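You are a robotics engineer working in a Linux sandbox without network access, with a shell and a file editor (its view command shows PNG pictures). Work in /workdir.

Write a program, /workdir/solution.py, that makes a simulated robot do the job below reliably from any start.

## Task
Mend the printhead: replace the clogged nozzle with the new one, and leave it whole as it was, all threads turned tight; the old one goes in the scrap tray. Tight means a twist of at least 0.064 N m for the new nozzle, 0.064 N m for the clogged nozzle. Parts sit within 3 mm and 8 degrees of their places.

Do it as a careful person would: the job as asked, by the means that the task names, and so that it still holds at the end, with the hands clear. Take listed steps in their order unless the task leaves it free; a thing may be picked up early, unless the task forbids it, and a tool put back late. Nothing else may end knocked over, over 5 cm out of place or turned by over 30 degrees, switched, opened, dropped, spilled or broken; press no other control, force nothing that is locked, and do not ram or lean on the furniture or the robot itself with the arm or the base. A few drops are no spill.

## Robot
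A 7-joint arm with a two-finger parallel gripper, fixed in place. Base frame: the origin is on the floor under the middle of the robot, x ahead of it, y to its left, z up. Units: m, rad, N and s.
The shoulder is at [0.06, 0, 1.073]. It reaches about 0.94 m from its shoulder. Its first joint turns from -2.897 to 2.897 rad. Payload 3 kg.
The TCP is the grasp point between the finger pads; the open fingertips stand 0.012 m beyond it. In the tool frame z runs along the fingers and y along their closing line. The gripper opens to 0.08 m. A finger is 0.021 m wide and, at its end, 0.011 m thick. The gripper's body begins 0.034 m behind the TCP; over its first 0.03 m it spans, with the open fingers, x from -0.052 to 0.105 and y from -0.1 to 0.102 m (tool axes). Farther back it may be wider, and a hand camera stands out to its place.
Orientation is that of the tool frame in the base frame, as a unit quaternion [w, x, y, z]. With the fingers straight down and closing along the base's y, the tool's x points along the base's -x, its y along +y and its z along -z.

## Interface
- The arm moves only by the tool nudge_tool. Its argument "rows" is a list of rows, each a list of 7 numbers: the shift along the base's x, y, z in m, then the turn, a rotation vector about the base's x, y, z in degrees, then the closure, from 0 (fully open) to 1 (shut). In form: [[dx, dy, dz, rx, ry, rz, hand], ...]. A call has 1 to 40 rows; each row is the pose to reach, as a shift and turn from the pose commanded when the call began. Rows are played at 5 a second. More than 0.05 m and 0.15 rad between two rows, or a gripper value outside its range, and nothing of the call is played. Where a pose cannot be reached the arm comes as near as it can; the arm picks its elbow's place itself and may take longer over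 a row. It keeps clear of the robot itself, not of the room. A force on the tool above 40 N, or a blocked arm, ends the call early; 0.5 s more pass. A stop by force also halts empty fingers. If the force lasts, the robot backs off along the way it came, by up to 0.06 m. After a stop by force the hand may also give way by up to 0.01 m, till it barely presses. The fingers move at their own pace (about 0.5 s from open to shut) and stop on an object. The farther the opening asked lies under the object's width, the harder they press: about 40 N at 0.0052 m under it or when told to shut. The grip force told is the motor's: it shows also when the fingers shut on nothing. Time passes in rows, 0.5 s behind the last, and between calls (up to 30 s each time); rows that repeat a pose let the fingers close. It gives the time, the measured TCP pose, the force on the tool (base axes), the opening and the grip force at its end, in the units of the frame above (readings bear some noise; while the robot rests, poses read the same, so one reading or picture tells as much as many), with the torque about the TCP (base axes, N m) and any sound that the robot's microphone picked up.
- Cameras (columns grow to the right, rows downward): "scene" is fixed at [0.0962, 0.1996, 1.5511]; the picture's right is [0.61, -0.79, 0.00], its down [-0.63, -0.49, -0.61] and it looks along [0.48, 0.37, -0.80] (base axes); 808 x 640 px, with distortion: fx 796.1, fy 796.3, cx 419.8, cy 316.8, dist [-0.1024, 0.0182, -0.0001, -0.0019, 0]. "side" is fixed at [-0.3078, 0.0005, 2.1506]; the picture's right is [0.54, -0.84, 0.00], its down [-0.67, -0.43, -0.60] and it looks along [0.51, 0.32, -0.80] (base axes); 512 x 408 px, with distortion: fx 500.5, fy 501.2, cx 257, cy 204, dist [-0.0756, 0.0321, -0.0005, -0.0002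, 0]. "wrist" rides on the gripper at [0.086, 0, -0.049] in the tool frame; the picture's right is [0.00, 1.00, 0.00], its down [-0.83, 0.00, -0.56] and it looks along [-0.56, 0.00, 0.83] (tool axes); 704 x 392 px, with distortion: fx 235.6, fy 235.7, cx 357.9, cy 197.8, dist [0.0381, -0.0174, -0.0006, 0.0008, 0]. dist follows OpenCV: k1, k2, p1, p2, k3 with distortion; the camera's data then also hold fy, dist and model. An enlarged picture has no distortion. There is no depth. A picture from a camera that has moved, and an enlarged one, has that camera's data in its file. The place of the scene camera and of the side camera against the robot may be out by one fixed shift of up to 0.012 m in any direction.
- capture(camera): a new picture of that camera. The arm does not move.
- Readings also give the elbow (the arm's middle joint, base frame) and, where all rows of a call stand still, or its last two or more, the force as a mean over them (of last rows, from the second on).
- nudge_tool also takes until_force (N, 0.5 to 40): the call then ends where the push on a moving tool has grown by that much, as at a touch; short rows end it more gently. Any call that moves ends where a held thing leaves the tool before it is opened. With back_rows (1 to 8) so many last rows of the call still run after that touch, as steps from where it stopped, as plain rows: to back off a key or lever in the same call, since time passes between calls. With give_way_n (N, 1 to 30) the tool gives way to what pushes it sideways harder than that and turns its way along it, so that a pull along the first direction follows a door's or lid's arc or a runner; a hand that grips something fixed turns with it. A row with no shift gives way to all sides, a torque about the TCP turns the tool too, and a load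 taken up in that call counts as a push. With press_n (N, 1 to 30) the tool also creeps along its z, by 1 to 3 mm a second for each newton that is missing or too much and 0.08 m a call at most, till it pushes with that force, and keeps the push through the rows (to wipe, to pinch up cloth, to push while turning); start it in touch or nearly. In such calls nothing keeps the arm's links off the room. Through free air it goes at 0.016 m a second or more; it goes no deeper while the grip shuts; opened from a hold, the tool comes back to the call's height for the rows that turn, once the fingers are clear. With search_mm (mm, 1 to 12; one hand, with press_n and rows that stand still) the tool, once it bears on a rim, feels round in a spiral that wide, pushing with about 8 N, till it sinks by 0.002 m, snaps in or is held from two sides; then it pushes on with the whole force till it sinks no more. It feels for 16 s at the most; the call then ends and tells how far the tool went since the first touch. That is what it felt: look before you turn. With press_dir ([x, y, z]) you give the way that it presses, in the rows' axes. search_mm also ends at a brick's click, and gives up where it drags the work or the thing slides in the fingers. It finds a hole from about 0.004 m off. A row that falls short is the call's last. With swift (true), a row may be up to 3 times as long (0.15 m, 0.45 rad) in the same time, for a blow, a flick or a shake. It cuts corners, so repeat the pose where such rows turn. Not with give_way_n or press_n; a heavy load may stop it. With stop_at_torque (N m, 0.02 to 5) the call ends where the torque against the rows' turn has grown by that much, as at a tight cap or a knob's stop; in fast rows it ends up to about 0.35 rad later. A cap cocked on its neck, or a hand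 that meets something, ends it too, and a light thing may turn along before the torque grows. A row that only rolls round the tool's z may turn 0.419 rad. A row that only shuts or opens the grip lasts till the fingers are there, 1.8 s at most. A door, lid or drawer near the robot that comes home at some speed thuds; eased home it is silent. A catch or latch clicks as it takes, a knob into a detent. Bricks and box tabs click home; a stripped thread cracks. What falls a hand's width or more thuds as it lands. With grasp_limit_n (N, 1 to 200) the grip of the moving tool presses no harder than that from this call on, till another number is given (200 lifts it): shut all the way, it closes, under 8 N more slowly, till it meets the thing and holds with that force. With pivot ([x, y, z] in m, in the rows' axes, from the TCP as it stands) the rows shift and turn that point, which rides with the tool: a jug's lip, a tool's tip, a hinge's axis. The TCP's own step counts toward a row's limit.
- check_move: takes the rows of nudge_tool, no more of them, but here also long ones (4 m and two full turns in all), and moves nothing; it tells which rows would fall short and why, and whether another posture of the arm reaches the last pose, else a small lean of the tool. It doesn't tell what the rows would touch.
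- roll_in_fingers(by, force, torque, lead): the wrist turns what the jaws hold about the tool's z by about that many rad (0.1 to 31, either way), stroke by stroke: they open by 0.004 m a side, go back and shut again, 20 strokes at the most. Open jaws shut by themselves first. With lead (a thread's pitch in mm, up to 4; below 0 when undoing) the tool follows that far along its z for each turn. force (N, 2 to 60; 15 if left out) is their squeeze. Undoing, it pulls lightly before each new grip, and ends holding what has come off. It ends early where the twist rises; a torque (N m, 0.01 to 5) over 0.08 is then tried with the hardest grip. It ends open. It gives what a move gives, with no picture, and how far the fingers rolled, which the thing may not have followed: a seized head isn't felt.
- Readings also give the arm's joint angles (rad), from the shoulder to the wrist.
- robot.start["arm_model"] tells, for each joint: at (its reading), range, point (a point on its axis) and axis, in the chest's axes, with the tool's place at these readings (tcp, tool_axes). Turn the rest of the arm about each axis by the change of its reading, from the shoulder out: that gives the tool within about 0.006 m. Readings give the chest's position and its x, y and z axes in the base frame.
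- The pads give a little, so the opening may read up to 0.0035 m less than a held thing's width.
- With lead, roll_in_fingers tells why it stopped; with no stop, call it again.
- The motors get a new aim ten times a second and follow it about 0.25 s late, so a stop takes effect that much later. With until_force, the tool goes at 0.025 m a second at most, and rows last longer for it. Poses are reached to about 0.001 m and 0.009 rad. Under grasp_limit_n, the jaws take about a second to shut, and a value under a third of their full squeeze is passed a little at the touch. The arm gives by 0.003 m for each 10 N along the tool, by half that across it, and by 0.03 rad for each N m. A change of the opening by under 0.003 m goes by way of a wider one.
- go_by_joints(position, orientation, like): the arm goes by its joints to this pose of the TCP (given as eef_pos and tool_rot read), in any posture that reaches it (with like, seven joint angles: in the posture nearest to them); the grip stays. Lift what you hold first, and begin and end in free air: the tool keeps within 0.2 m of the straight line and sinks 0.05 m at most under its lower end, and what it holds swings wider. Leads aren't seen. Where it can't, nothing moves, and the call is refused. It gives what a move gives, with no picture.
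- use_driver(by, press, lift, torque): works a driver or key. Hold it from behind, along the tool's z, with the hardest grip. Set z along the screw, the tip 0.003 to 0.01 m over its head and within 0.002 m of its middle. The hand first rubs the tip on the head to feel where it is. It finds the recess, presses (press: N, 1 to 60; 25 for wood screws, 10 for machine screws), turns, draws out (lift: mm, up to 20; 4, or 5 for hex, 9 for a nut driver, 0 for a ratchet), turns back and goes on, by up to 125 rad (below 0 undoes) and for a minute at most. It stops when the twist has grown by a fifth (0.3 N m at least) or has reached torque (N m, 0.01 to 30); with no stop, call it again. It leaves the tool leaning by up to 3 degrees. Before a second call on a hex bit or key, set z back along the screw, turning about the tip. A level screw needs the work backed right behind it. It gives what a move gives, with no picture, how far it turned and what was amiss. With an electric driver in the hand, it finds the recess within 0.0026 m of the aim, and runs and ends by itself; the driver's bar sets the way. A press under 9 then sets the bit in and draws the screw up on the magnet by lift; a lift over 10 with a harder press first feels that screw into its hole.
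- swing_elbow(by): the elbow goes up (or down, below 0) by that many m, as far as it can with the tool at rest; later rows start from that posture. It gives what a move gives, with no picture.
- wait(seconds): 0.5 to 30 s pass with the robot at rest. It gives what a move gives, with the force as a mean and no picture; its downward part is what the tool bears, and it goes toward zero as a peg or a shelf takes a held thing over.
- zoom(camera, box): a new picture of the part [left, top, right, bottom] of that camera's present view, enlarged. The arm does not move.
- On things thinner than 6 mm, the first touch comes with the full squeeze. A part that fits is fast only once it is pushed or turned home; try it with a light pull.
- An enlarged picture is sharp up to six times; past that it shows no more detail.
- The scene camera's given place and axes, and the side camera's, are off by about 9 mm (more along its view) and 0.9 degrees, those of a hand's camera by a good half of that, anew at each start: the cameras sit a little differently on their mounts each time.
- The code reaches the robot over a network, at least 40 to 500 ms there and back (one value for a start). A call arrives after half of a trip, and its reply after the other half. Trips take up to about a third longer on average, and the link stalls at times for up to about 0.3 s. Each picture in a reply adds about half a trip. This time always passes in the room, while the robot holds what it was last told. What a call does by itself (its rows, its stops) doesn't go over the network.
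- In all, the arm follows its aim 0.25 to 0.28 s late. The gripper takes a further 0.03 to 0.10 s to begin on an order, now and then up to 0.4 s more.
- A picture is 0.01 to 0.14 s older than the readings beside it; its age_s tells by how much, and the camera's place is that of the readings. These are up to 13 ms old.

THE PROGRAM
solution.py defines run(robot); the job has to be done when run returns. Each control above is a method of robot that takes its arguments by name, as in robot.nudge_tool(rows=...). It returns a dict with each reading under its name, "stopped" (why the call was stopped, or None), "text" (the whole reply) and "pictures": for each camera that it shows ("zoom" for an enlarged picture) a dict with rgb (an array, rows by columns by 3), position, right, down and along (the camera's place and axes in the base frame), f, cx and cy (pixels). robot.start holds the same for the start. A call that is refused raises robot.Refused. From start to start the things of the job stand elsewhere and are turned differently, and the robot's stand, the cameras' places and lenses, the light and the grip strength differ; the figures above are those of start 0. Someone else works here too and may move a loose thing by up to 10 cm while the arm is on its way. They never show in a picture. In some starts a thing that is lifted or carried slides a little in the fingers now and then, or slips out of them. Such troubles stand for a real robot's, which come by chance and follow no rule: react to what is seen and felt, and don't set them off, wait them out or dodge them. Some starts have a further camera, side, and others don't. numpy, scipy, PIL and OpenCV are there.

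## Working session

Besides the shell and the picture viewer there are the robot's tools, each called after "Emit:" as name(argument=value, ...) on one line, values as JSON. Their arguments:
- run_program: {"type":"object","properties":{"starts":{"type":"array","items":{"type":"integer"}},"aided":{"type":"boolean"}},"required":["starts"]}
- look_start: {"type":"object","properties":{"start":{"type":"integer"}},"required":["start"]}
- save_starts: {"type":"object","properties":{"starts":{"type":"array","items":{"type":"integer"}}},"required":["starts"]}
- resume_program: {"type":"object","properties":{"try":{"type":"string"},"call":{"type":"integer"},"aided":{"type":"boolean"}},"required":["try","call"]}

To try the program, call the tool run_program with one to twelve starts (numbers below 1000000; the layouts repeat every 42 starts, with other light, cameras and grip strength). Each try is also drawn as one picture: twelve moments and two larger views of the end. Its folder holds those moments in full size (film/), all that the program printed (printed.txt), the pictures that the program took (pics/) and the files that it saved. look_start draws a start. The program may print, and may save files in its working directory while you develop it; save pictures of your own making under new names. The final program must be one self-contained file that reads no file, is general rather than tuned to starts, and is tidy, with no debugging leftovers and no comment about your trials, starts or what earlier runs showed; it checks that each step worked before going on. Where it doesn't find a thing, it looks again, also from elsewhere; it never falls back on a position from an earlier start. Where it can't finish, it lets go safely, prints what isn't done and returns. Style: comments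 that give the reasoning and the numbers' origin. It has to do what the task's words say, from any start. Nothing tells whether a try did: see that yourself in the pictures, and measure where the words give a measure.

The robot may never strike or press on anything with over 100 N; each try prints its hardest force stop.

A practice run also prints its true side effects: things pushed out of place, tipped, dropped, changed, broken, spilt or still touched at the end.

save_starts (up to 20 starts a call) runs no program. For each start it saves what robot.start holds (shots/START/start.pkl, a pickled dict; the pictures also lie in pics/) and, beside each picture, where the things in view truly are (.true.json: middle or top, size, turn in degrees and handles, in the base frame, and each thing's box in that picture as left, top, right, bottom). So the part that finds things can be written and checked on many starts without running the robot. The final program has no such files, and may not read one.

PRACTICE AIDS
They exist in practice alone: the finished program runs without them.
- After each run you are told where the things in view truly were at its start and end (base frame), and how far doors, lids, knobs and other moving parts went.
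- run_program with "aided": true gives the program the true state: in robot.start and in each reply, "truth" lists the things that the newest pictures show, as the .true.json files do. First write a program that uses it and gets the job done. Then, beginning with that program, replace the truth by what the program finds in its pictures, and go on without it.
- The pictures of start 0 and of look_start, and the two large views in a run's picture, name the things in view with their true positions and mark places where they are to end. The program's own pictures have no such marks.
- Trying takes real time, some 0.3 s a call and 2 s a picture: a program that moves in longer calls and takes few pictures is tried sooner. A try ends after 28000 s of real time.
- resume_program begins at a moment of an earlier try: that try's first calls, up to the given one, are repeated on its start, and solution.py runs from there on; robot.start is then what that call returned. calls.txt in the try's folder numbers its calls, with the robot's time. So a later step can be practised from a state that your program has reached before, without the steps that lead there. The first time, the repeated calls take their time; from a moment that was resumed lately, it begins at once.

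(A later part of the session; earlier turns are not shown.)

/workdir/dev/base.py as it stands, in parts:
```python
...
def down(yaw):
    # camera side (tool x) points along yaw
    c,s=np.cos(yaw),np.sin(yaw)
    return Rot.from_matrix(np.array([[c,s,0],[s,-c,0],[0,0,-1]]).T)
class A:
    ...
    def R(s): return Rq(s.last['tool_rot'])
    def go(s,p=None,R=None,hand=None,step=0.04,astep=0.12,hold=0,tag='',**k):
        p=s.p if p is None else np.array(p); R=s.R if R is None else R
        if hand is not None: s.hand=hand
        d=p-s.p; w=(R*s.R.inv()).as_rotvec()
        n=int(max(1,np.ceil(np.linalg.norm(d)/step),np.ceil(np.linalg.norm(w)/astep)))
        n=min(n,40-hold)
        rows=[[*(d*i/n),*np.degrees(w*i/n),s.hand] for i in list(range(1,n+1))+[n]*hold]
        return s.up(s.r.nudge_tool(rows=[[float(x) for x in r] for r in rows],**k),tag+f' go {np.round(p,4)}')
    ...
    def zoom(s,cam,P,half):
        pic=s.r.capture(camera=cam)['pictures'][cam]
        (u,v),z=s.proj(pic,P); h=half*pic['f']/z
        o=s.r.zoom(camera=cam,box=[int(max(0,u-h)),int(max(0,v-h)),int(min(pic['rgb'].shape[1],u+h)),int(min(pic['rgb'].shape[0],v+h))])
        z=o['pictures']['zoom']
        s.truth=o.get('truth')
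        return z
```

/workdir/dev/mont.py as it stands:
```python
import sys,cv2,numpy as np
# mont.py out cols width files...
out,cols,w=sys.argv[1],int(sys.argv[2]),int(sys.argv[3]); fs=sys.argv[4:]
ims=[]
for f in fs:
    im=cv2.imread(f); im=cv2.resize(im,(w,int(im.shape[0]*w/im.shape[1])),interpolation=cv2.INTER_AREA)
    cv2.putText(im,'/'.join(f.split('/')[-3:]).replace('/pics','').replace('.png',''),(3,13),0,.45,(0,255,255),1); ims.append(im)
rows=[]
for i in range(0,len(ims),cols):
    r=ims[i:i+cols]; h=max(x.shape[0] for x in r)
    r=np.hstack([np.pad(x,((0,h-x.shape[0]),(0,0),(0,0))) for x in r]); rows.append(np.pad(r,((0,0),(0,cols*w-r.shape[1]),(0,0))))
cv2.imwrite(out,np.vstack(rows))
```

Emit:
resume_program(try="runs/007_start0", call=72, aided=true)

```text
start 0: the program ran to its end; ended at 589 s after 253 calls; force stops 0; side effects: wh nozzle new is still touched; picture: runs/008_start0/film.png
truly, at the start (base frame, m): new nozzle middle [0.529, 0.484, 0.76], turned -152.0 degrees; heater cover middle [0.48, 0.556, 0.818], turned 0.0 degrees; clogged nozzle middle [0.48, 0.556, 0.821], turned 0.0 degrees; scrap tray top [0.357, 0.529, 0.744], turned -175.0 degrees; desk lamp middle [0.68, -0.24, 1.128], turned -70.0 degrees
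truly, at the end (base frame, m): new nozzle middle [0.48, 0.556, 0.821], turned -151.0 degrees; heater cover middle [0.431, 0.46, 0.76], turned 0.0 degrees; clogged nozzle middle [0.357, 0.53, 0.764], turned -15.0 degrees; scrap tray top [0.357, 0.529, 0.744], turned -175.0 degrees; scrap tray middle [0.357, 0.529, 0.751], turned -175.0 degrees; nozzle block middle [0.314, 0.629, 0.753], turned -12.0 degrees; leaflet middle [0.585, 0.74, 0.873], turned -9.0 degrees; printed long finger middle [0.167, 0.547, 0.78], turned 0.0 degrees; long finger link middle [0.167, 0.524, 0.795], turned to 85.0 degrees (shut 0.0, open 95.0); long finger tip middle [0.169, 0.499, 0.777], turned to 85.0 degrees (shut 0.0, open 95.0); ring finger link middle [0.119, 0.548, 0.814], turned to 0.0 degrees (shut 0.0, open 95.0); printed ring finger middle [0.121, 0.548, 0.78], turned 0.0 degrees; ring finger tip middle [0.114, 0.548, 0.852], turned to 0.0 degrees (shut 0.0, open 95.0); thumb tip middle [0.075, 0.548, 0.82], turned to 0.0 degrees (shut 0.0, open 95.0); printed thumb middle [0.075, 0.548, 0.78], turned 0.0 degrees; finger holder middle [0.075, 0.556, 0.758], turned 0.0 degrees
truly, parts that move: long finger link turns from 0 (shut) to 95 (open) degrees: 85 at the start, 85 to 85 on the way, 85 at the end; long finger tip turns from 0 (shut) to 95 (open) degrees: 85 at the start, 85 to 85 on the way, 85 at the end; ring finger link turns from 0 (shut) to 95 (open) degrees: 0 at the start, 0 to 0 on the way, 0 at the end; ring finger tip turns from 0 (shut) to 95 (open) degrees: 0 at the start, 0 to 0 on the way, 0 at the end; thumb tip turns from 0 (shut) to 95 (open) degrees: 0 at the start, 0 to 0 on the way, 0 at the end
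##  go [0.4801 0.5557 0.8335] clock: 286.5 | eef_pos: [0.4801, 0.5557, 0.8335] | tool_rot: [-0.002, -0.583, 0.813, -0.002] | contact_force: [0.2, 0.5, -0.5] | mean force: [-0.03, 0.03, 0.1] | moment: [-0.03, 0.0, -0.04] | opening: 0.0143 | grip_force: 39.6 STOP None
-108.96 0.193 0.038 0.0143 40.2 None None [-151.0]
-109.95 0.197 0.046 0.0143 40.0 None None [-151.0]
-111.19 0.215 0.03 0.0143 40.5 None None [-151.0]
-112.17 0.082 0.018 0.0137 39.9 None None [-151.0]
-113.26 0.072 0.025 0.0138 40.3 None None [-151.0]
-114.08 0.105 0.035 0.0141 39.9 None None [-151.0]
-115.16 0.168 0.033 0.0141 40.2 None None [-151.0]
-115.89 0.168 0.037 0.0141 40.1 None None [-151.0]
-116.97 0.148 0.02 0.0142 39.7 None None [-151.0]
-117.74 0.143 0.037 0.0142 39.7 None None [-151.0]
-119.17 0.117 0.037 0.0142 39.7 None None [-151.0]
-120.0 0.112 0.031 0.0142 40.8 None None [-151.0]
-121.08 0.085 0.031 0.0142 39.7 None None [-151.0]
-121.85 0.093 0.022 0.0142 40.0 None None [-151.0]
-123.95 0.06 0.018 0.0142 39.7 None None [-151.0]
-126.0 0.073 0.031 0.0141 40.3 None None [-151.0]
-128.2 0.032 0.035 0.0141 39.9 None None [-151.0]
-130.56 -0.11 0.021 0.0136 40.1 None None [-151.0]
-132.2 -0.007 0.036 0.0141 39.6 None None [-151.0]
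-134.1 0.045 0.029 0.0141 40.5 None None [-151.0]
-135.95 0.097 0.026 0.0141 39.6 None None [-151.0]
-137.91 0.135 0.033 0.0141 40.6 None None [-151.0]
-139.76 0.17 0.03 0.0141 40.6 None None [-151.0]
-142.19 0.112 0.033 0.0137 39.7 None None [-151.0]
-144.11 0.128 0.019 0.0143 39.5 None None [-151.0]
-145.92 0.172 0.033 0.0143 40.3 None None [-151.0]
-150.34 0.11 0.022 0.0144 39.9 None None [-151.0]
-154.46 0.048 0.03 0.0144 40.0 None None [-151.0]
-158.1 0.02 0.024 0.0143 39.9 None None [-151.0]
-162.39 0.037 0.042 0.0143 40.3 None None [-151.0]
-166.11 0.078 0.021 0.0143 40.3 None None [-151.0]
-169.9 0.16 0.01 0.0143 40.3 None None [-151.0]
-174.04 0.16 0.026 0.0145 39.7 None None [-151.0]
-177.94 0.14 0.027 0.0146 40.1 None None [-151.0]
177.82 0.085 0.021 0.0146 40.0 None None [-151.0]
173.69 0.073 0.03 0.0145 40.0 None None [-151.0]
```

```bash
cd /workdir; cat dev/base.py > solution.py; cat >> solution.py <<'E'
def run(robot):
    a=A(robot); a.hand=1
    a.go(hold=3,grasp_limit_n=60)
    def yaw(): 
        x=a.R.as_matrix()[:,0]; return np.degrees(np.arctan2(x[1],x[0]))
    for d in [0.3]*8+[1]*10+[3]*8:
        o=robot.nudge_tool(rows=[[0,0,0,0,0,d,1]]*2); a.last=o
        m=[o['moment'][2]]+[robot.wait(seconds=0.5)['moment'][2] for i in range(7)]
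        print(round(yaw(),2),np.round(np.mean(m),3),np.round(np.std(m),3),o['opening'],o['grip_force'],o.get('heard'),o['stopped'],[x['yaw'] for x in robot.capture(camera='side')['truth'] if x['name']=='new nozzle'])
    print(robot.wait(seconds=3)['text'])
E
```

```text
(no output)
```

Emit:
resume_program(try="runs/007_start0", call=72, aided=true)

```text
start 0: the program ran to its end; ended at 578 s after 236 calls; force stops 0; side effects: wh nozzle new is still touched; picture: runs/009_start0/film.png
truly, at the start (base frame, m): new nozzle middle [0.529, 0.484, 0.76], turned -152.0 degrees; heater cover middle [0.48, 0.556, 0.818], turned 0.0 degrees; clogged nozzle middle [0.48, 0.556, 0.821], turned 0.0 degrees; scrap tray top [0.357, 0.529, 0.744], turned -175.0 degrees; desk lamp middle [0.68, -0.24, 1.128], turned -70.0 degrees
truly, at the end (base frame, m): new nozzle middle [0.48, 0.556, 0.821], turned -118.0 degrees; heater cover middle [0.431, 0.46, 0.76], turned 0.0 degrees; clogged nozzle middle [0.357, 0.53, 0.764], turned -15.0 degrees; scrap tray top [0.357, 0.529, 0.744], turned -175.0 degrees; scrap tray middle [0.357, 0.529, 0.751], turned -175.0 degrees; nozzle block middle [0.314, 0.629, 0.753], turned -12.0 degrees; leaflet middle [0.585, 0.74, 0.873], turned -9.0 degrees; printed long finger middle [0.167, 0.547, 0.78], turned 0.0 degrees; long finger link middle [0.167, 0.524, 0.795], turned to 85.0 degrees (shut 0.0, open 95.0); long finger tip middle [0.169, 0.499, 0.777], turned to 85.0 degrees (shut 0.0, open 95.0); ring finger link middle [0.119, 0.548, 0.814], turned to 0.0 degrees (shut 0.0, open 95.0); printed ring finger middle [0.121, 0.548, 0.78], turned 0.0 degrees; ring finger tip middle [0.114, 0.548,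 0.852], turned to 0.0 degrees (shut 0.0, open 95.0); thumb tip middle [0.075, 0.548, 0.82], turned to 0.0 degrees (shut 0.0, open 95.0); printed thumb middle [0.075, 0.548, 0.78], turned 0.0 degrees; finger holder middle [0.075, 0.556, 0.758], turned 0.0 degrees
truly, parts that move: long finger link turns from 0 (shut) to 95 (open) degrees: 85 at the start, 85 to 85 on the way, 85 at the end; long finger tip turns from 0 (shut) to 95 (open) degrees: 85 at the start, 85 to 85 on the way, 85 at the end; ring finger link turns from 0 (shut) to 95 (open) degrees: 0 at the start, 0 to 0 on the way, 0 at the end; ring finger tip turns from 0 (shut) to 95 (open) degrees: 0 at the start, 0 to 0 on the way, 0 at the end; thumb tip turns from 0 (shut) to 95 (open) degrees: 0 at the start, 0 to 0 on the way, 0 at the end
##  go [0.4802 0.556  0.8335] clock: 286.5 | eef_pos: [0.4802, 0.556, 0.8335] | tool_rot: [-0.002, -0.583, 0.813, -0.002] | contact_force: [-0.7, 0.5, 0.1] | mean force: [0.11, -0.11, 0.13] | moment: [0.01, 0.02, -0.06] | opening: 0.0142 | grip_force: 40.0 STOP None
-108.3 -0.029 0.033 0.0142 40.0 None None [-151.0]
-107.82 -0.064 0.034 0.0142 39.5 None None [-151.0]
-107.66 -0.016 0.024 0.0142 39.9 None None [-151.0]
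-107.41 -0.034 0.017 0.0142 40.1 None None [-151.0]
-106.99 -0.066 0.012 0.0142 40.1 None None [-151.0]
-106.93 -0.024 0.013 0.0142 40.1 None None [-151.0]
-106.58 -0.062 0.021 0.0142 39.9 None None [-151.0]
-106.1 -0.05 0.017 0.0142 39.7 None None [-150.0]
-105.27 -0.076 0.03 0.0142 40.4 None None [-150.0]
-104.22 -0.054 0.027 0.0142 40.0 None None [-149.0]
-103.4 -0.071 0.029 0.0142 40.5 None None [-148.0]
-102.34 -0.076 0.017 0.0142 40.1 None None [-147.0]
-101.45 -0.084 0.025 0.0142 40.3 None None [-146.0]
-100.14 -0.055 0.02 0.0142 40.4 None None [-145.0]
-99.41 -0.074 0.022 0.0142 40.1 None None [-144.0]
-98.11 -0.08 0.028 0.0142 39.8 None None [-143.0]
-97.22 -0.082 0.032 0.0142 40.7 None None [-142.0]
-96.16 -0.054 0.022 0.0142 39.9 None None [-142.0]
-93.0 -0.036 0.027 0.0142 40.1 None None [-138.0]
-90.16 -0.034 0.015 0.0142 39.9 None None [-136.0]
-86.92 -0.019 0.011 0.0142 40.1 None None [-132.0]
-84.16 -0.015 0.015 0.0142 40.2 None None [-130.0]
-81.24 0.0 0.018 0.0142 40.0 None None [-127.0]
-78.23 0.015 0.022 0.0142 40.3 None None [-124.0]
-74.89 0.005 0.015 0.0142 40.0 None None [-120.0]
-72.09 -0.004 0.017 0.0142 39.3 None None [-118.0]
clock: 578.3
eef_pos: [0.4802, 0.556, 0.8336]
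tool_rot: [0.002, 0.808, -0.589, 0.003]
contact_force: [1.0, -0.4, 0.6]
mean force: [-0.18, 0.13, 0.1]
moment: [0.0, -0.01, 0.01]
opening: 0.0142
grip_force: 40.6
joint angles: [0.579, 0.805, 0.415, 1.574, -0.405, 0.853, -0.73]
elbow: [0.2743, 0.1789, 1.2347]
chest position: [-0.0, 0.0, 1.073]
chest axes: [[1.0, 0.0, 0.0], [0.0, 1.0, 0.0], [0.0, 0.0, 1.0]]
```

```bash
cd /workdir; cat dev/base.py > solution.py; cat >> solution.py <<'E'
def run(robot):
    a=A(robot); a.hand=1
    a.go(hold=3,grasp_limit_n=60)
    def yaw(): 
        x=a.R.as_matrix()[:,0]; return np.degrees(np.arctan2(x[1],x[0]))
    for d in [2.5]*12+[-2.5]*9+[-1]*14+[2]*12:
        o=robot.nudge_tool(rows=[[0,0,0,0,0,d,1]]*2); a.last=o
        m=[o['moment'][2]]+[robot.wait(seconds=0.5)['moment'][2] for i in range(5)]
        print(d,round(yaw(),1),np.round(np.mean(m),3),o['opening'],o.get('heard',''),[x['yaw'] for x in robot.capture(camera='side')['truth'] if x['name']=='clogged nozzle'],end=' ; ')
E
```

```text
(no output)
```

Emit:
resume_program(try="runs/005_start0", call=16, aided=true)

```text
start 0: the program ran to its end; ended at 423 s after 330 calls; force stops 0; side effects: wh nozzle old is still touched; picture: runs/010_start0/film.png
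truly, at the start (base frame, m): new nozzle middle [0.529, 0.484, 0.76], turned -152.0 degrees; heater cover middle [0.48, 0.556, 0.818], turned 0.0 degrees; clogged nozzle middle [0.48, 0.556, 0.821], turned 0.0 degrees; scrap tray top [0.357, 0.529, 0.744], turned -175.0 degrees; desk lamp middle [0.68, -0.24, 1.128], turned -70.0 degrees
truly, at the end (base frame, m): new nozzle middle [0.529, 0.484, 0.76], turned -152.0 degrees; heater cover middle [0.431, 0.46, 0.76], turned 0.0 degrees; clogged nozzle middle [0.48, 0.556, 0.821], turned 23.0 degrees; scrap tray top [0.357, 0.529, 0.744], turned -175.0 degrees; scrap tray middle [0.357, 0.529, 0.751], turned -175.0 degrees; nozzle block middle [0.314, 0.629, 0.753], turned -12.0 degrees; leaflet middle [0.585, 0.74, 0.873], turned -9.0 degrees; printed long finger middle [0.167, 0.547, 0.78], turned 0.0 degrees; long finger link middle [0.167, 0.524, 0.795], turned to 85.0 degrees (shut 0.0, open 95.0); long finger tip middle [0.169, 0.499, 0.777], turned to 85.0 degrees (shut 0.0, open 95.0); ring finger link middle [0.119, 0.548, 0.814], turned to 0.0 degrees (shut 0.0, open 95.0); printed ring finger middle [0.121, 0.548, 0.78], turned 0.0 degrees; ring finger tip middle [0.114, 0.548, 0.852], turned to 0.0 degrees (shut 0.0, open 95.0); thumb tip middle [0.075, 0.548, 0.82], turned to 0.0 degrees (shut 0.0, open 95.0); printed thumb middle [0.075, 0.548, 0.78], turned 0.0 degrees; finger holder middle [0.075, 0.556, 0.758], turned 0.0 degrees
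truly, parts that move: long finger link turns from 0 (shut) to 95 (open) degrees: 85 at the start, 85 to 85 on the way, 85 at the end; long finger tip turns from 0 (shut) to 95 (open) degrees: 85 at the start, 85 to 85 on the way, 85 at the end; ring finger link turns from 0 (shut) to 95 (open) degrees: 0 at the start, 0 to 0 on the way, 0 at the end; ring finger tip turns from 0 (shut) to 95 (open) degrees: 0 at the start, 0 to 0 on the way, 0 at the end; thumb tip turns from 0 (shut) to 95 (open) degrees: 0 at the start, 0 to 0 on the way, 0 at the end
##  go [0.4801 0.556  0.834 ] clock: 28.9 | eef_pos: [0.4802, 0.556, 0.834] | tool_rot: [0.0, -0.707, 0.708, 0.0] | contact_force: [-0.3, 0.5, 0.1] | mean force: [0.4, -0.11, 0.12] | moment: [0.01, 0.02, -0.02] | opening: 0.0144 | grip_force: 40.0 STOP None
2.5 -87.7 -0.065 0.0144  [2.0] ; 2.5 -84.9 -0.073 0.0144  [5.0] ; 2.5 -82.7 -0.068 0.0144  [7.0] ; 2.5 -80.1 -0.062 0.0144  [10.0] ; 2.5 -77.5 -0.015 0.0144  [12.0] ; 2.5 -75.1 -0.033 0.0144  [14.0] ; 2.5 -72.8 -0.018 0.0144  [16.0] ; 2.5 -70.0 -0.033 0.0144  [19.0] ; 2.5 -67.5 -0.033 0.0144  [21.0] ; 2.5 -65.0 0.007 0.0144  [23.0] ; 2.5 -62.4 -0.012 0.0144  [26.0] ; 2.5 -59.7 0.012 0.0144  [28.0] ; -2.5 -62.3 0.015 0.0144  [25.0] ; -2.5 -64.7 0.017 0.0144  [23.0] ; -2.5 -67.3 0.027 0.0144  [21.0] ; -2.5 -69.7 0.022 0.0144  [18.0] ; -2.5 -72.2 0.03 0.0144  [16.0] ; -2.5 -74.6 0.057 0.0144  [13.0] ; -2.5 -76.9 0.053 0.0144  [11.0] ; -2.5 -79.6 0.092 0.0144  [9.0] ; -2.5 -82.0 0.048 0.0144  [6.0] ; -1 -83.0 0.085 0.0144  [6.0] ; -1 -84.1 0.075 0.0144  [5.0] ; -1 -85.1 0.075 0.0144  [4.0] ; -1 -86.0 0.06 0.0144  [3.0] ; -1 -86.9 0.057 0.0144  [3.0] ; -1 -88.2 0.07 0.0144  [2.0] ; -1 -89.1 0.068 0.0144  [1.0] ; -1 -90.0 0.063 0.0144  [0.0] ; -1 -91.1 0.08 0.0144  [0.0] ;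 -1 -92.1 0.078 0.0144  [0.0] ; -1 -93.0 0.068 0.0144  [0.0] ; -1 -94.2 0.068 0.0144  [0.0] ; -1 -95.1 0.042 0.0143  [0.0] ; -1 -96.2 0.058 0.0143  [0.0] ; 2 -94.5 -0.102 0.0143  [2.0] ; 2 -92.4 -0.088 0.0143  [4.0] ; 2 -90.6 -0.093 0.0143  [5.0] ; 2 -88.5 -0.092 0.0143  [7.0] ; 2 -86.4 -0.083 0.0143  [9.0] ; 2 -84.3 -0.067 0.0143  [11.0] ; 2 -82.5 -0.068 0.0143  [13.0] ; 2 -80.3 -0.052 0.0143  [15.0] ; 2 -78.4 -0.058 0.0143  [17.0] ; 2 -76.5 -0.013 0.0143  [19.0] ; 2 -74.3 -0.043 0.0143  [21.0] ; 2 -72.6 -0.035 0.0143  [23.0] ;
```

```bash
cd /workdir; cat dev/base.py > solution.py; cat >> solution.py <<'E'
def run(robot):
    a=A(robot); a.hand=0.6
    c=np.array([0.48,0.556,0.82]); k=[0.4313,0.46]
    R=down(-np.pi/2)
    def show():
        print([ (x['name'],x['centre'],x['yaw'],x['tilt']) for x in a.truth if x['name'] in('heater cover',)])
    a.go(a.p+[0,0,.04])
    a.go([*k,0.87],R,hand=0.2)
    a.go([*k,0.80],R)
    a.go([*k,0.7675],R,step=0.01,hold=1)
    a.go(hand=1,hold=3,grasp_limit_n=20)
    a.go([*k,0.89],R)
    a.go([c[0]+0.0012,c[1],0.89],R,hold=1)
    a.go([c[0]+0.0012,c[1],0.855],R,step=0.005,until_force=3)
    for i in range(16):
        a.go([c[0]+0.0012,c[1],0.853-0.002*i],R,hold=2)
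        if a.last['mean force'][2]>12: break
    a.zoom('wrist',c,0.03); show()
    a.go(hand=0.2,hold=2)
    a.go(a.p+[0,0,.06])
    a.zoom('wrist',c,0.03); show()
E
```

```text
(no output)
```

Emit:
resume_program(try="runs/007_start0", call=72, aided=true)

```text
start 0: the program ran to its end; ended at 328 s after 30 calls; force stops 0; side effects: none; picture: runs/011_start0/film.png
truly, at the start (base frame, m): new nozzle middle [0.529, 0.484, 0.76], turned -152.0 degrees; heater cover middle [0.48, 0.556, 0.818], turned 0.0 degrees; clogged nozzle middle [0.48, 0.556, 0.821], turned 0.0 degrees; scrap tray top [0.357, 0.529, 0.744], turned -175.0 degrees; desk lamp middle [0.68, -0.24, 1.128], turned -70.0 degrees
truly, at the end (base frame, m): new nozzle middle [0.48, 0.556, 0.821], turned -151.0 degrees; heater cover middle [0.48, 0.556, 0.818], turned 0.0 degrees; clogged nozzle middle [0.357, 0.53, 0.764], turned -15.0 degrees; scrap tray top [0.357, 0.529, 0.744], turned -175.0 degrees; scrap tray middle [0.357, 0.529, 0.751], turned -175.0 degrees; leaflet middle [0.585, 0.74, 0.873], turned -9.0 degrees; nozzle block middle [0.314, 0.629, 0.753], turned -12.0 degrees; long finger link middle [0.167, 0.524, 0.795], turned to 85.0 degrees (shut 0.0, open 95.0); printed long finger middle [0.167, 0.547, 0.78], turned 0.0 degrees; long finger tip middle [0.169, 0.499, 0.777], turned to 85.0 degrees (shut 0.0, open 95.0); ring finger tip middle [0.114, 0.548, 0.852], turned to 0.0 degrees (shut 0.0, open 95.0); ring finger link middle [0.119, 0.548, 0.814], turned to 0.0 degrees (shut 0.0, open 95.0); printed ring finger middle [0.121, 0.548, 0.78], turned 0.0 degrees; thumb tip middle [0.075, 0.548, 0.82], turned to 0.0 degrees (shut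 0.0, open 95.0); printed thumb middle [0.075, 0.548, 0.78], turned 0.0 degrees; finger holder middle [0.075, 0.556, 0.758], turned 0.0 degrees
truly, parts that move: long finger link turns from 0 (shut) to 95 (open) degrees: 85 at the start, 85 to 85 on the way, 85 at the end; long finger tip turns from 0 (shut) to 95 (open) degrees: 85 at the start, 85 to 85 on the way, 85 at the end; ring finger link turns from 0 (shut) to 95 (open) degrees: 0 at the start, 0 to 0 on the way, 0 at the end; ring finger tip turns from 0 (shut) to 95 (open) degrees: 0 at the start, 0 to 0 on the way, 0 at the end; thumb tip turns from 0 (shut) to 95 (open) degrees: 0 at the start, 0 to 0 on the way, 0 at the end
: 19.8 STOP None
##  go [0.4812 0.556  0.835 ] clock: 313.6 | eef_pos: [0.4807, 0.5558, 0.8372] | tool_rot: [0.0, -0.707, 0.707, 0.001] | contact_force: [-4.5, -1.2, 2.1] | mean force: [-4.65, -1.86, 3.42] | moment: [-0.04, 0.18, 0.0] | opening: 0.0323 | grip_force: 19.6 STOP None
##  go [0.4812 0.556  0.833 ] clock: 315.1 | eef_pos: [0.4808, 0.5559, 0.8334] | tool_rot: [-0.001, -0.707, 0.707, 0.001] | contact_force: [-8.0, -3.5, 2.7] | mean force: [-6.98, -3.54, 3.89] | moment: [-0.08, 0.17, -0.03] | opening: 0.0323 | grip_force: 20.4 STOP None
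##  go [0.4812 0.556  0.831 ] clock: 316.6 | eef_pos: [0.481, 0.5562, 0.8322] | tool_rot: [-0.002, -0.707, 0.707, 0.001] | contact_force: [-10.3, -6.3, 6.7] | mean force: [-10.08, -6.49, 7.61] | moment: [-0.16, 0.22, -0.03] | opening: 0.0323 | grip_force: 20.3 STOP None
##  go [0.4812 0.556  0.829 ] clock: 318.0 | eef_pos: [0.481, 0.556, 0.8269] | tool_rot: [-0.004, 0.708, -0.707, -0.001] | contact_force: [-7.8, -2.7, 2.2] | mean force: [-7.91, -2.17, 3.25] | moment: [-0.03, 0.17, -0.03] | opening: 0.0323 | grip_force: 19.5 STOP None
##  go [0.4812 0.556  0.827 ] clock: 319.4 | eef_pos: [0.481, 0.5562, 0.8266] | tool_rot: [-0.001, 0.708, -0.706, 0.002] | contact_force: [-9.5, -3.4, 3.0] | mean force: [-9.57, -3.9, 2.77] | moment: [-0.02, 0.19, 0.01] | opening: 0.0323 | grip_force: 20.2 STOP None
##  go [0.4812 0.556  0.825 ] clock: 320.9 | eef_pos: [0.4804, 0.5559, 0.8256] | tool_rot: [0.0, -0.706, 0.708, 0.0] | contact_force: [-10.7, -4.7, 5.1] | mean force: [-10.96, -4.89, 4.98] | moment: [-0.04, 0.19, -0.01] | opening: 0.0323 | grip_force: 20.7 | heard: snap STOP None
##  go [0.4812 0.556  0.823 ] clock: 322.4 | eef_pos: [0.4804, 0.5558, 0.8255] | tool_rot: [-0.001, -0.706, 0.708, 0.0] | contact_force: [-15.5, -7.3, 10.5] | mean force: [-14.61, -6.99, 9.38] | moment: [-0.11, 0.13, -0.06] | opening: 0.0323 | grip_force: 19.6 STOP None
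[('heater cover', [0.48, 0.556, 0.818], 0.0, 0)]
##  go [0.4804 0.5558 0.8255] clock: 325.8 | eef_pos: [0.4803, 0.5558, 0.8255] | tool_rot: [0.0, -0.707, 0.707, 0.001] | contact_force: [-0.3, 0.1, -0.2] | mean force: [-0.19, 0.13, 0.03] | moment: [0.03, 0.0, 0.0] | opening: 0.0639 | grip_force: 0.0 STOP None
##  go [0.4803 0.5558 0.8855] clock: 327.2 | eef_pos: [0.4852, 0.5554, 0.8806] | tool_rot: [0.0, -0.707, 0.707, 0.001] | contact_force: [-0.6, 0.1, -0.7] | moment: [-0.01, 0.03, 0.03] | opening: 0.0639 | grip_force: 0.0 STOP None
[('heater cover', [0.48, 0.556, 0.818], 0.0, 0)]
```

```bash
cd /workdir; d=$(ls -d runs/* | tail -1); sed -e 's/tool_rot[^|]*|//; s/contact_force[^|]*|//; s/moment[^|]*|//' $d/printed.txt | cut -c1-220 | tail -22; python3 dev/mont.py c.png 2 700 $d/pics/*zoom.png
```

```text
##  go [0.4812 0.556  0.89  ] clock: 297.0 | eef_pos: [0.4791, 0.5547, 0.8895] |    opening: 0.0323 | grip_force: 19.9 STOP None
##  go [0.4812 0.556  0.855 ] clock: 299.2 | eef_pos: [0.483, 0.5562, 0.8548] |    opening: 0.0323 | grip_force: 19.7 STOP None
##  go [0.4812 0.556  0.853 ] clock: 300.6 | eef_pos: [0.4807, 0.5555, 0.8523] |   mean force: [-0.28, -0.28, -0.09] |  opening: 0.0323 | grip_force: 20.2 STOP None
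##  go [0.4812 0.556  0.851 ] clock: 302.1 | eef_pos: [0.4811, 0.5563, 0.8512] |   mean force: [-0.06, 0.22, 0.08] |  opening: 0.0323 | grip_force: 20.1 STOP None
##  go [0.4812 0.556  0.849 ] clock: 303.5 | eef_pos: [0.4813, 0.5561, 0.849] |   mean force: [-0.12, -0.1, -0.02] |  opening: 0.0323 | grip_force: 20.0 STOP None
##  go [0.4812 0.556  0.847 ] clock: 305.0 | eef_pos: [0.4813, 0.5562, 0.847] |   mean force: [0.04, -0.04, -0.2] |  opening: 0.0323 | grip_force: 20.0 STOP None
##  go [0.4812 0.556  0.845 ] clock: 306.5 | eef_pos: [0.4812, 0.5564, 0.8466] |   mean force: [-1.27, -1.0, 3.01] |  opening: 0.0323 | grip_force: 19.7 STOP None
##  go [0.4812 0.556  0.843 ] clock: 307.9 | eef_pos: [0.4813, 0.5559, 0.8463] |   mean force: [-2.68, -1.05, 6.99] |  opening: 0.0323 | grip_force: 19.6 STOP None
##  go [0.4812 0.556  0.841 ] clock: 309.3 | eef_pos: [0.4808, 0.5553, 0.8365] |   mean force: [-1.84, 1.46, 0.15] |  opening: 0.0323 | grip_force: 20.4 STOP None
##  go [0.4812 0.556  0.839 ] clock: 310.8 | eef_pos: [0.4807, 0.5558, 0.8378] |   mean force: [-2.56, -0.14, -1.71] |  opening: 0.0323 | grip_force: 19.7 STOP None
##  go [0.4812 0.556  0.837 ] clock: 312.2 | eef_pos: [0.4808, 0.556, 0.8379] |   mean force: [-5.11, -3.21, -0.28] |  opening: 0.0323 | grip_force: 19.8 STOP None
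##  go [0.4812 0.556  0.835 ] clock: 313.6 | eef_pos: [0.4807, 0.5558, 0.8372] |   mean force: [-4.65, -1.86, 3.42] |  opening: 0.0323 | grip_force: 19.6 STOP None
##  go [0.4812 0.556  0.833 ] clock: 315.1 | eef_pos: [0.4808, 0.5559, 0.8334] |   mean force: [-6.98, -3.54, 3.89] |  opening: 0.0323 | grip_force: 20.4 STOP None
##  go [0.4812 0.556  0.831 ] clock: 316.6 | eef_pos: [0.481, 0.5562, 0.8322] |   mean force: [-10.08, -6.49, 7.61] |  opening: 0.0323 | grip_force: 20.3 STOP None
##  go [0.4812 0.556  0.829 ] clock: 318.0 | eef_pos: [0.481, 0.556, 0.8269] |   mean force: [-7.91, -2.17, 3.25] |  opening: 0.0323 | grip_force: 19.5 STOP None
##  go [0.4812 0.556  0.827 ] clock: 319.4 | eef_pos: [0.481, 0.5562, 0.8266] |   mean force: [-9.57, -3.9, 2.77] |  opening: 0.0323 | grip_force: 20.2 STOP None
##  go [0.4812 0.556  0.825 ] clock: 320.9 | eef_pos: [0.4804, 0.5559, 0.8256] |   mean force: [-10.96, -4.89, 4.98] |  opening: 0.0323 | grip_force: 20.7 | heard: snap STOP None
##  go [0.4812 0.556  0.823 ] clock: 322.4 | eef_pos: [0.4804, 0.5558, 0.8255] |   mean force: [-14.61, -6.99, 9.38] |  opening: 0.0323 | grip_force: 19.6 STOP None
[('heater cover', [0.48, 0.556, 0.818], 0.0, 0)]
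##  go [0.4804 0.5558 0.8255] clock: 325.8 | eef_pos: [0.4803, 0.5558, 0.8255] |   mean force: [-0.19, 0.13, 0.03] |  opening: 0.0639 | grip_force: 0.0 STOP None
##  go [0.4803 0.5558 0.8855] clock: 327.2 | eef_pos: [0.4852, 0.5554, 0.8806] |    opening: 0.0639 | grip_force: 0.0 STOP None
[('heater cover', [0.48, 0.556, 0.818], 0.0, 0)]
```

View /workdir/c.png

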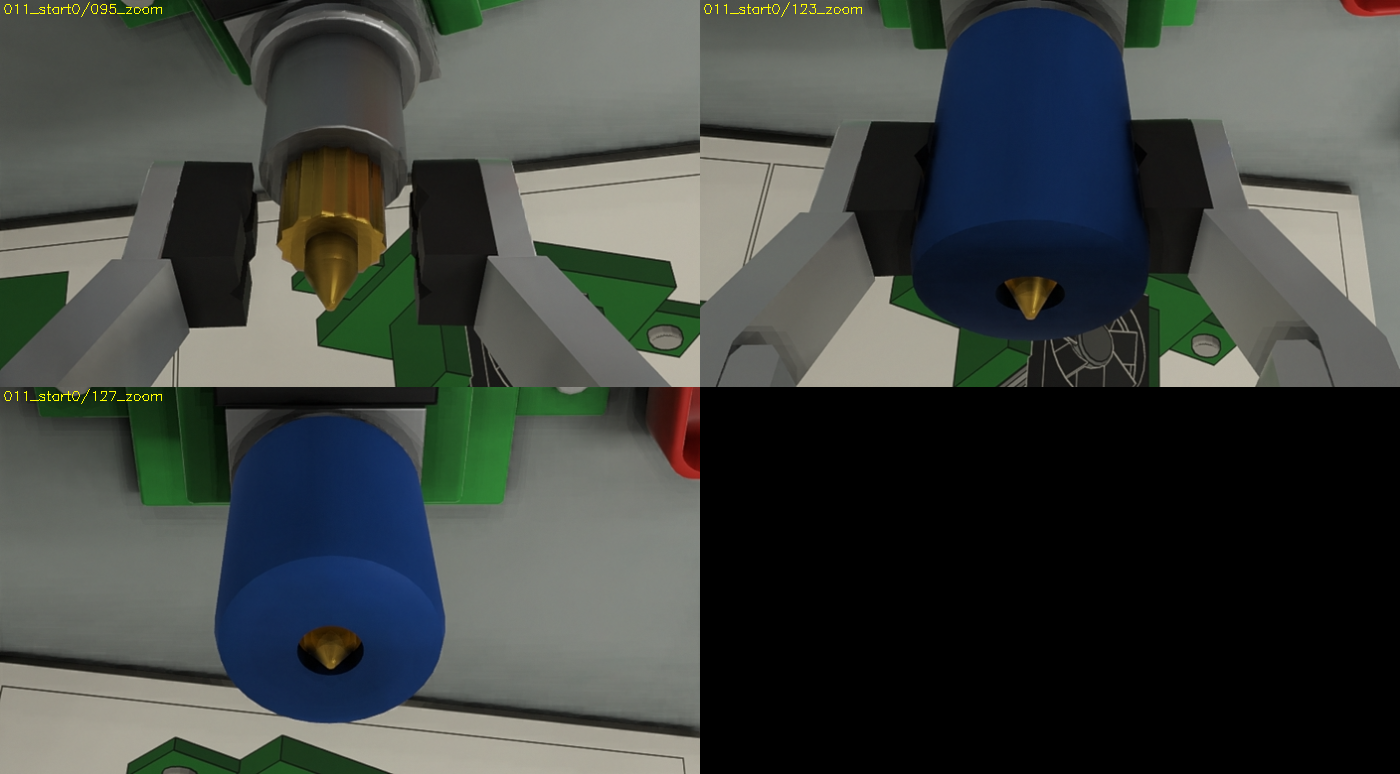

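```bash
cd /workdir; cat > dev/p1_arm.py <<'E'
import cv2
import numpy as np
from scipy import ndimage
from scipy.optimize import least_squares
from scipy.spatial.transform import Rotation

UP = np.array([0.0, 0.0, 1.0])

# The arm, from the task's text and robot.start["arm_model"]: the wrist's centre lies 0.207 m behind the
# TCP and 0.088 m beside the tool's axis, and comes no farther from the shoulder than 0.719 m.
SHOULDER = np.array([0.06, 0.0, 1.073])
WRIST_BACK, WRIST_ASIDE, STRETCH = 0.207, 0.088, 0.719
FULL_OPENING = 0.08
FINGERTIP = 0.012


class GiveUp(Exception):
    """A step can't be finished; the text says which."""


def unit(v):
    return np.asarray(v, float) / np.linalg.norm(v)


def flat(angle):
    return np.array([np.cos(angle), np.sin(angle), 0.0])


def bearing(p):
    """The direction in which the shoulder sees a point."""
    return np.arctan2(p[1] - SHOULDER[1], p[0] - SHOULDER[0])


def wrap(angle):
    return (angle + np.pi) % (2 * np.pi) - np.pi


def turn_between(a, b):
    """The smallest rotation that takes the direction a to the direction b."""
    axis = np.cross(a, b)
    size = np.linalg.norm(axis)
    if size < 1e-9:
        return Rotation.identity() if a @ b > 0 else Rotation.from_rotvec(np.pi * across(a)[0])
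    return Rotation.from_rotvec(axis / size * np.arctan2(size, a @ b))


def across(axis):
    """Two unit vectors at right angles to the axis and to each other."""
    u = unit(np.cross(axis, [1.0, 0, 0] if abs(axis[0]) < 0.8 else [0, 1.0, 0]))
    return u, np.cross(axis, u)


def tool_down(yaw, lean=0.0, towards=0.0):
    """Fingers down with the camera on the side `yaw`, then the wrist tipped by `lean` to the side `towards`."""
    x = flat(yaw)
    upright = Rotation.from_matrix(np.column_stack([x, np.cross(-UP, x), -UP]))
    return Rotation.from_rotvec(lean * flat(towards + np.pi / 2)) * upright


def roll_and_lean(p, rot):
    """Splits a tool pose into its lean and its roll. The roll is 0 with the camera on the robot's side and is
    about minus the last joint's angle, so it is wrapped to that joint's range (-3.65 to 2.08 rad)."""
    lean = turn_between(-UP, rot.apply(UP))
    x = (lean.inv() * rot).apply([1.0, 0, 0])
    return wrap(np.arctan2(x[1], x[0]) - bearing(p) - np.pi - 0.785) + 0.785, lean.as_rotvec()


def spare_reach(p, rot):
    """How far the arm is from full stretch in this pose."""
    z = rot.apply(UP)
    d = p - WRIST_BACK * z - SHOULDER
    along = d @ z
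    return STRETCH - np.hypot(along, np.linalg.norm(d - along * z) - WRIST_ASIDE)


class Arm:
    """Moves to poses in the base frame. Rows count from the commanded pose, so that pose is tracked here."""

    def __init__(self, robot):
        self.robot = robot
        self.closure = 0.0
        self.heard = ""
        self.take(robot.start)
        self.trust_readings()

    def take(self, reply):
        self.reply = reply
        self.p = np.array(reply["eef_pos"], float)
        w, x, y, z = reply["tool_rot"]
        self.rot = Rotation.from_quat([x, y, z, w])
        self.opening = reply["opening"]
        self.force = np.array(reply.get("mean force", reply["contact_force"]), float)
        self.heard += " " + str(reply.get("heard", ""))
        return reply

    def trust_readings(self):
        self.aim_p, self.aim_rot = self.p.copy(), self.rot

    def play(self, poses, **options):
        """Plays poses as rows; tells whether all of them were played."""
        while poses:
            # 16 rows of under 0.15 rad stay clear of the half turn where a rotation vector flips.
            count = 40 if all((r * self.aim_rot.inv()).magnitude() < 2.4 for _, r in poses[:40]) else 16
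            part, poses = poses[:count], poses[count:]
            rows = [[*(p - self.aim_p), *(r * self.aim_rot.inv()).as_rotvec(degrees=True), self.closure]
                    for p, r in part]
            reply = self.take(self.robot.nudge_tool(rows=np.round(rows, 6).tolist(), **options))
            if reply["stopped"] or "press_n" in options or "give_way_n" in options:
                self.trust_readings()
            else:
                self.aim_p, self.aim_rot = part[-1]
            if reply["stopped"]:
                return False
        return True

    def path(self, p, rot, step):
        """A straight line; the roll goes the way that keeps the last joint inside its range."""
        (roll0, lean0), (roll1, lean1) = roll_and_lean(self.aim_p, self.aim_rot), roll_and_lean(p, rot)
        yaw0 = bearing(self.aim_p) + np.pi + roll0
        swing = wrap(bearing(p) - bearing(self.aim_p)) + roll1 - roll0
        count = int(np.ceil(max(np.linalg.norm(p - self.aim_p) / step,
                                (abs(swing) + np.linalg.norm(lean1 - lean0)) / 0.13, 1)))
        return [(self.aim_p + t * (p - self.aim_p),
                 Rotation.from_rotvec(lean0 + t * (lean1 - lean0)) * tool_down(yaw0 + t * swing))
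                for t in np.arange(1, count + 1) / count]

    def move(self, p, rot=None, step=0.03, rest=0, **options):
        p, rot = np.array(p, float), self.aim_rot if rot is None else rot
        return self.play(self.path(p, rot, step) + [(p, rot)] * rest, **options)

    def settle(self, p, rot=None, step=0.03, within=0.0005):
        """Moves in free air and corrects what the readings show to be left over."""
        rot = self.aim_rot if rot is None else rot
        for _ in range(3):
            if not self.move(p, rot, step, rest=3):
                return False
            if np.linalg.norm(self.p - p) < within and (self.rot * rot.inv()).magnitude() < 0.009:
                break
            self.trust_readings()
        return np.linalg.norm(self.p - p) < 0.003

    def open_to(self, width):
        self.closure = float(np.clip(1 - width / FULL_OPENING, 0, 1))
        self.move(self.aim_p, rest=2)

    def grip(self, force):
        self.closure = 1.0
        self.move(self.aim_p, rest=3, grasp_limit_n=force)
E
cat dev/p1_arm.py > solution.py; cat >> solution.py <<'E'
import pickle
def run(robot):
    a=Arm(robot)
    T={t['name']:t for t in robot.start['truth']}
    c=np.array(T['heater cover']['centre'])
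    b=bearing(c); out=flat(b); side=flat(b+np.pi/2)
    log=[]
    def snap(tag,P=None,half=None):
        o=robot.capture(camera='wrist'); pic=o['pictures']['wrist']
        d=dict(tag=tag,pic=pic,p=a.p,R=a.rot.as_matrix(),truth=o['truth'],open=a.opening,q=a.reply['joint angles'])
        if P is not None:
            x=np.array([pic['right'],pic['down'],pic['along']])@(P-pic['position'])
            u=pic['cx']+pic['f']*x[0]/x[2]; v=pic['cy']+pic['f']*x[1]/x[2]; h=half*pic['f']/x[2]
            d['zoom']=robot.zoom(camera='wrist',box=[int(max(0,u-h)),int(max(0,v-h)),int(min(704,u+h)),int(min(392,v+h))])['pictures']['zoom']
        log.append(d)
        print(tag,np.round((a.p-a.aim_p)*1e3,1),np.round((a.rot*a.aim_rot.inv()).as_rotvec(degrees=True),2),a.reply['joint angles'],round(spare_reach(a.p,a.rot),3),a.reply['stopped'])
    R=tool_down(b+np.pi)
    s=c-0.12*out; s[2]=1.03
    a.move([*s[:2],max(a.p[2],1.05)],R,step=0.04)
    for d in ([0,0],[0,0.05],[0.04,0],[0,-0.05]):
        a.move(s+d[0]*out+d[1]*side,R,rest=3); snap('survey')
    for roll,lean,tow,off,h in ((0,0,0,-0.03,0.13),(-75,0,0,-0.02,0.06),(75,0,0,-0.02,0.06),(120,25,0,-0.02,0.09),(0,25,0,-0.01,0.06),(0,0,0,0,0.045)):
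        a.move(c+off*out+h*UP,tool_down(b+np.pi+np.radians(roll),np.radians(lean),b+np.pi+np.radians(tow)),rest=3); snap('cal',c,0.04)
    pickle.dump(log,open('log.pkl','wb'))
E
```

```text
(no output)
```

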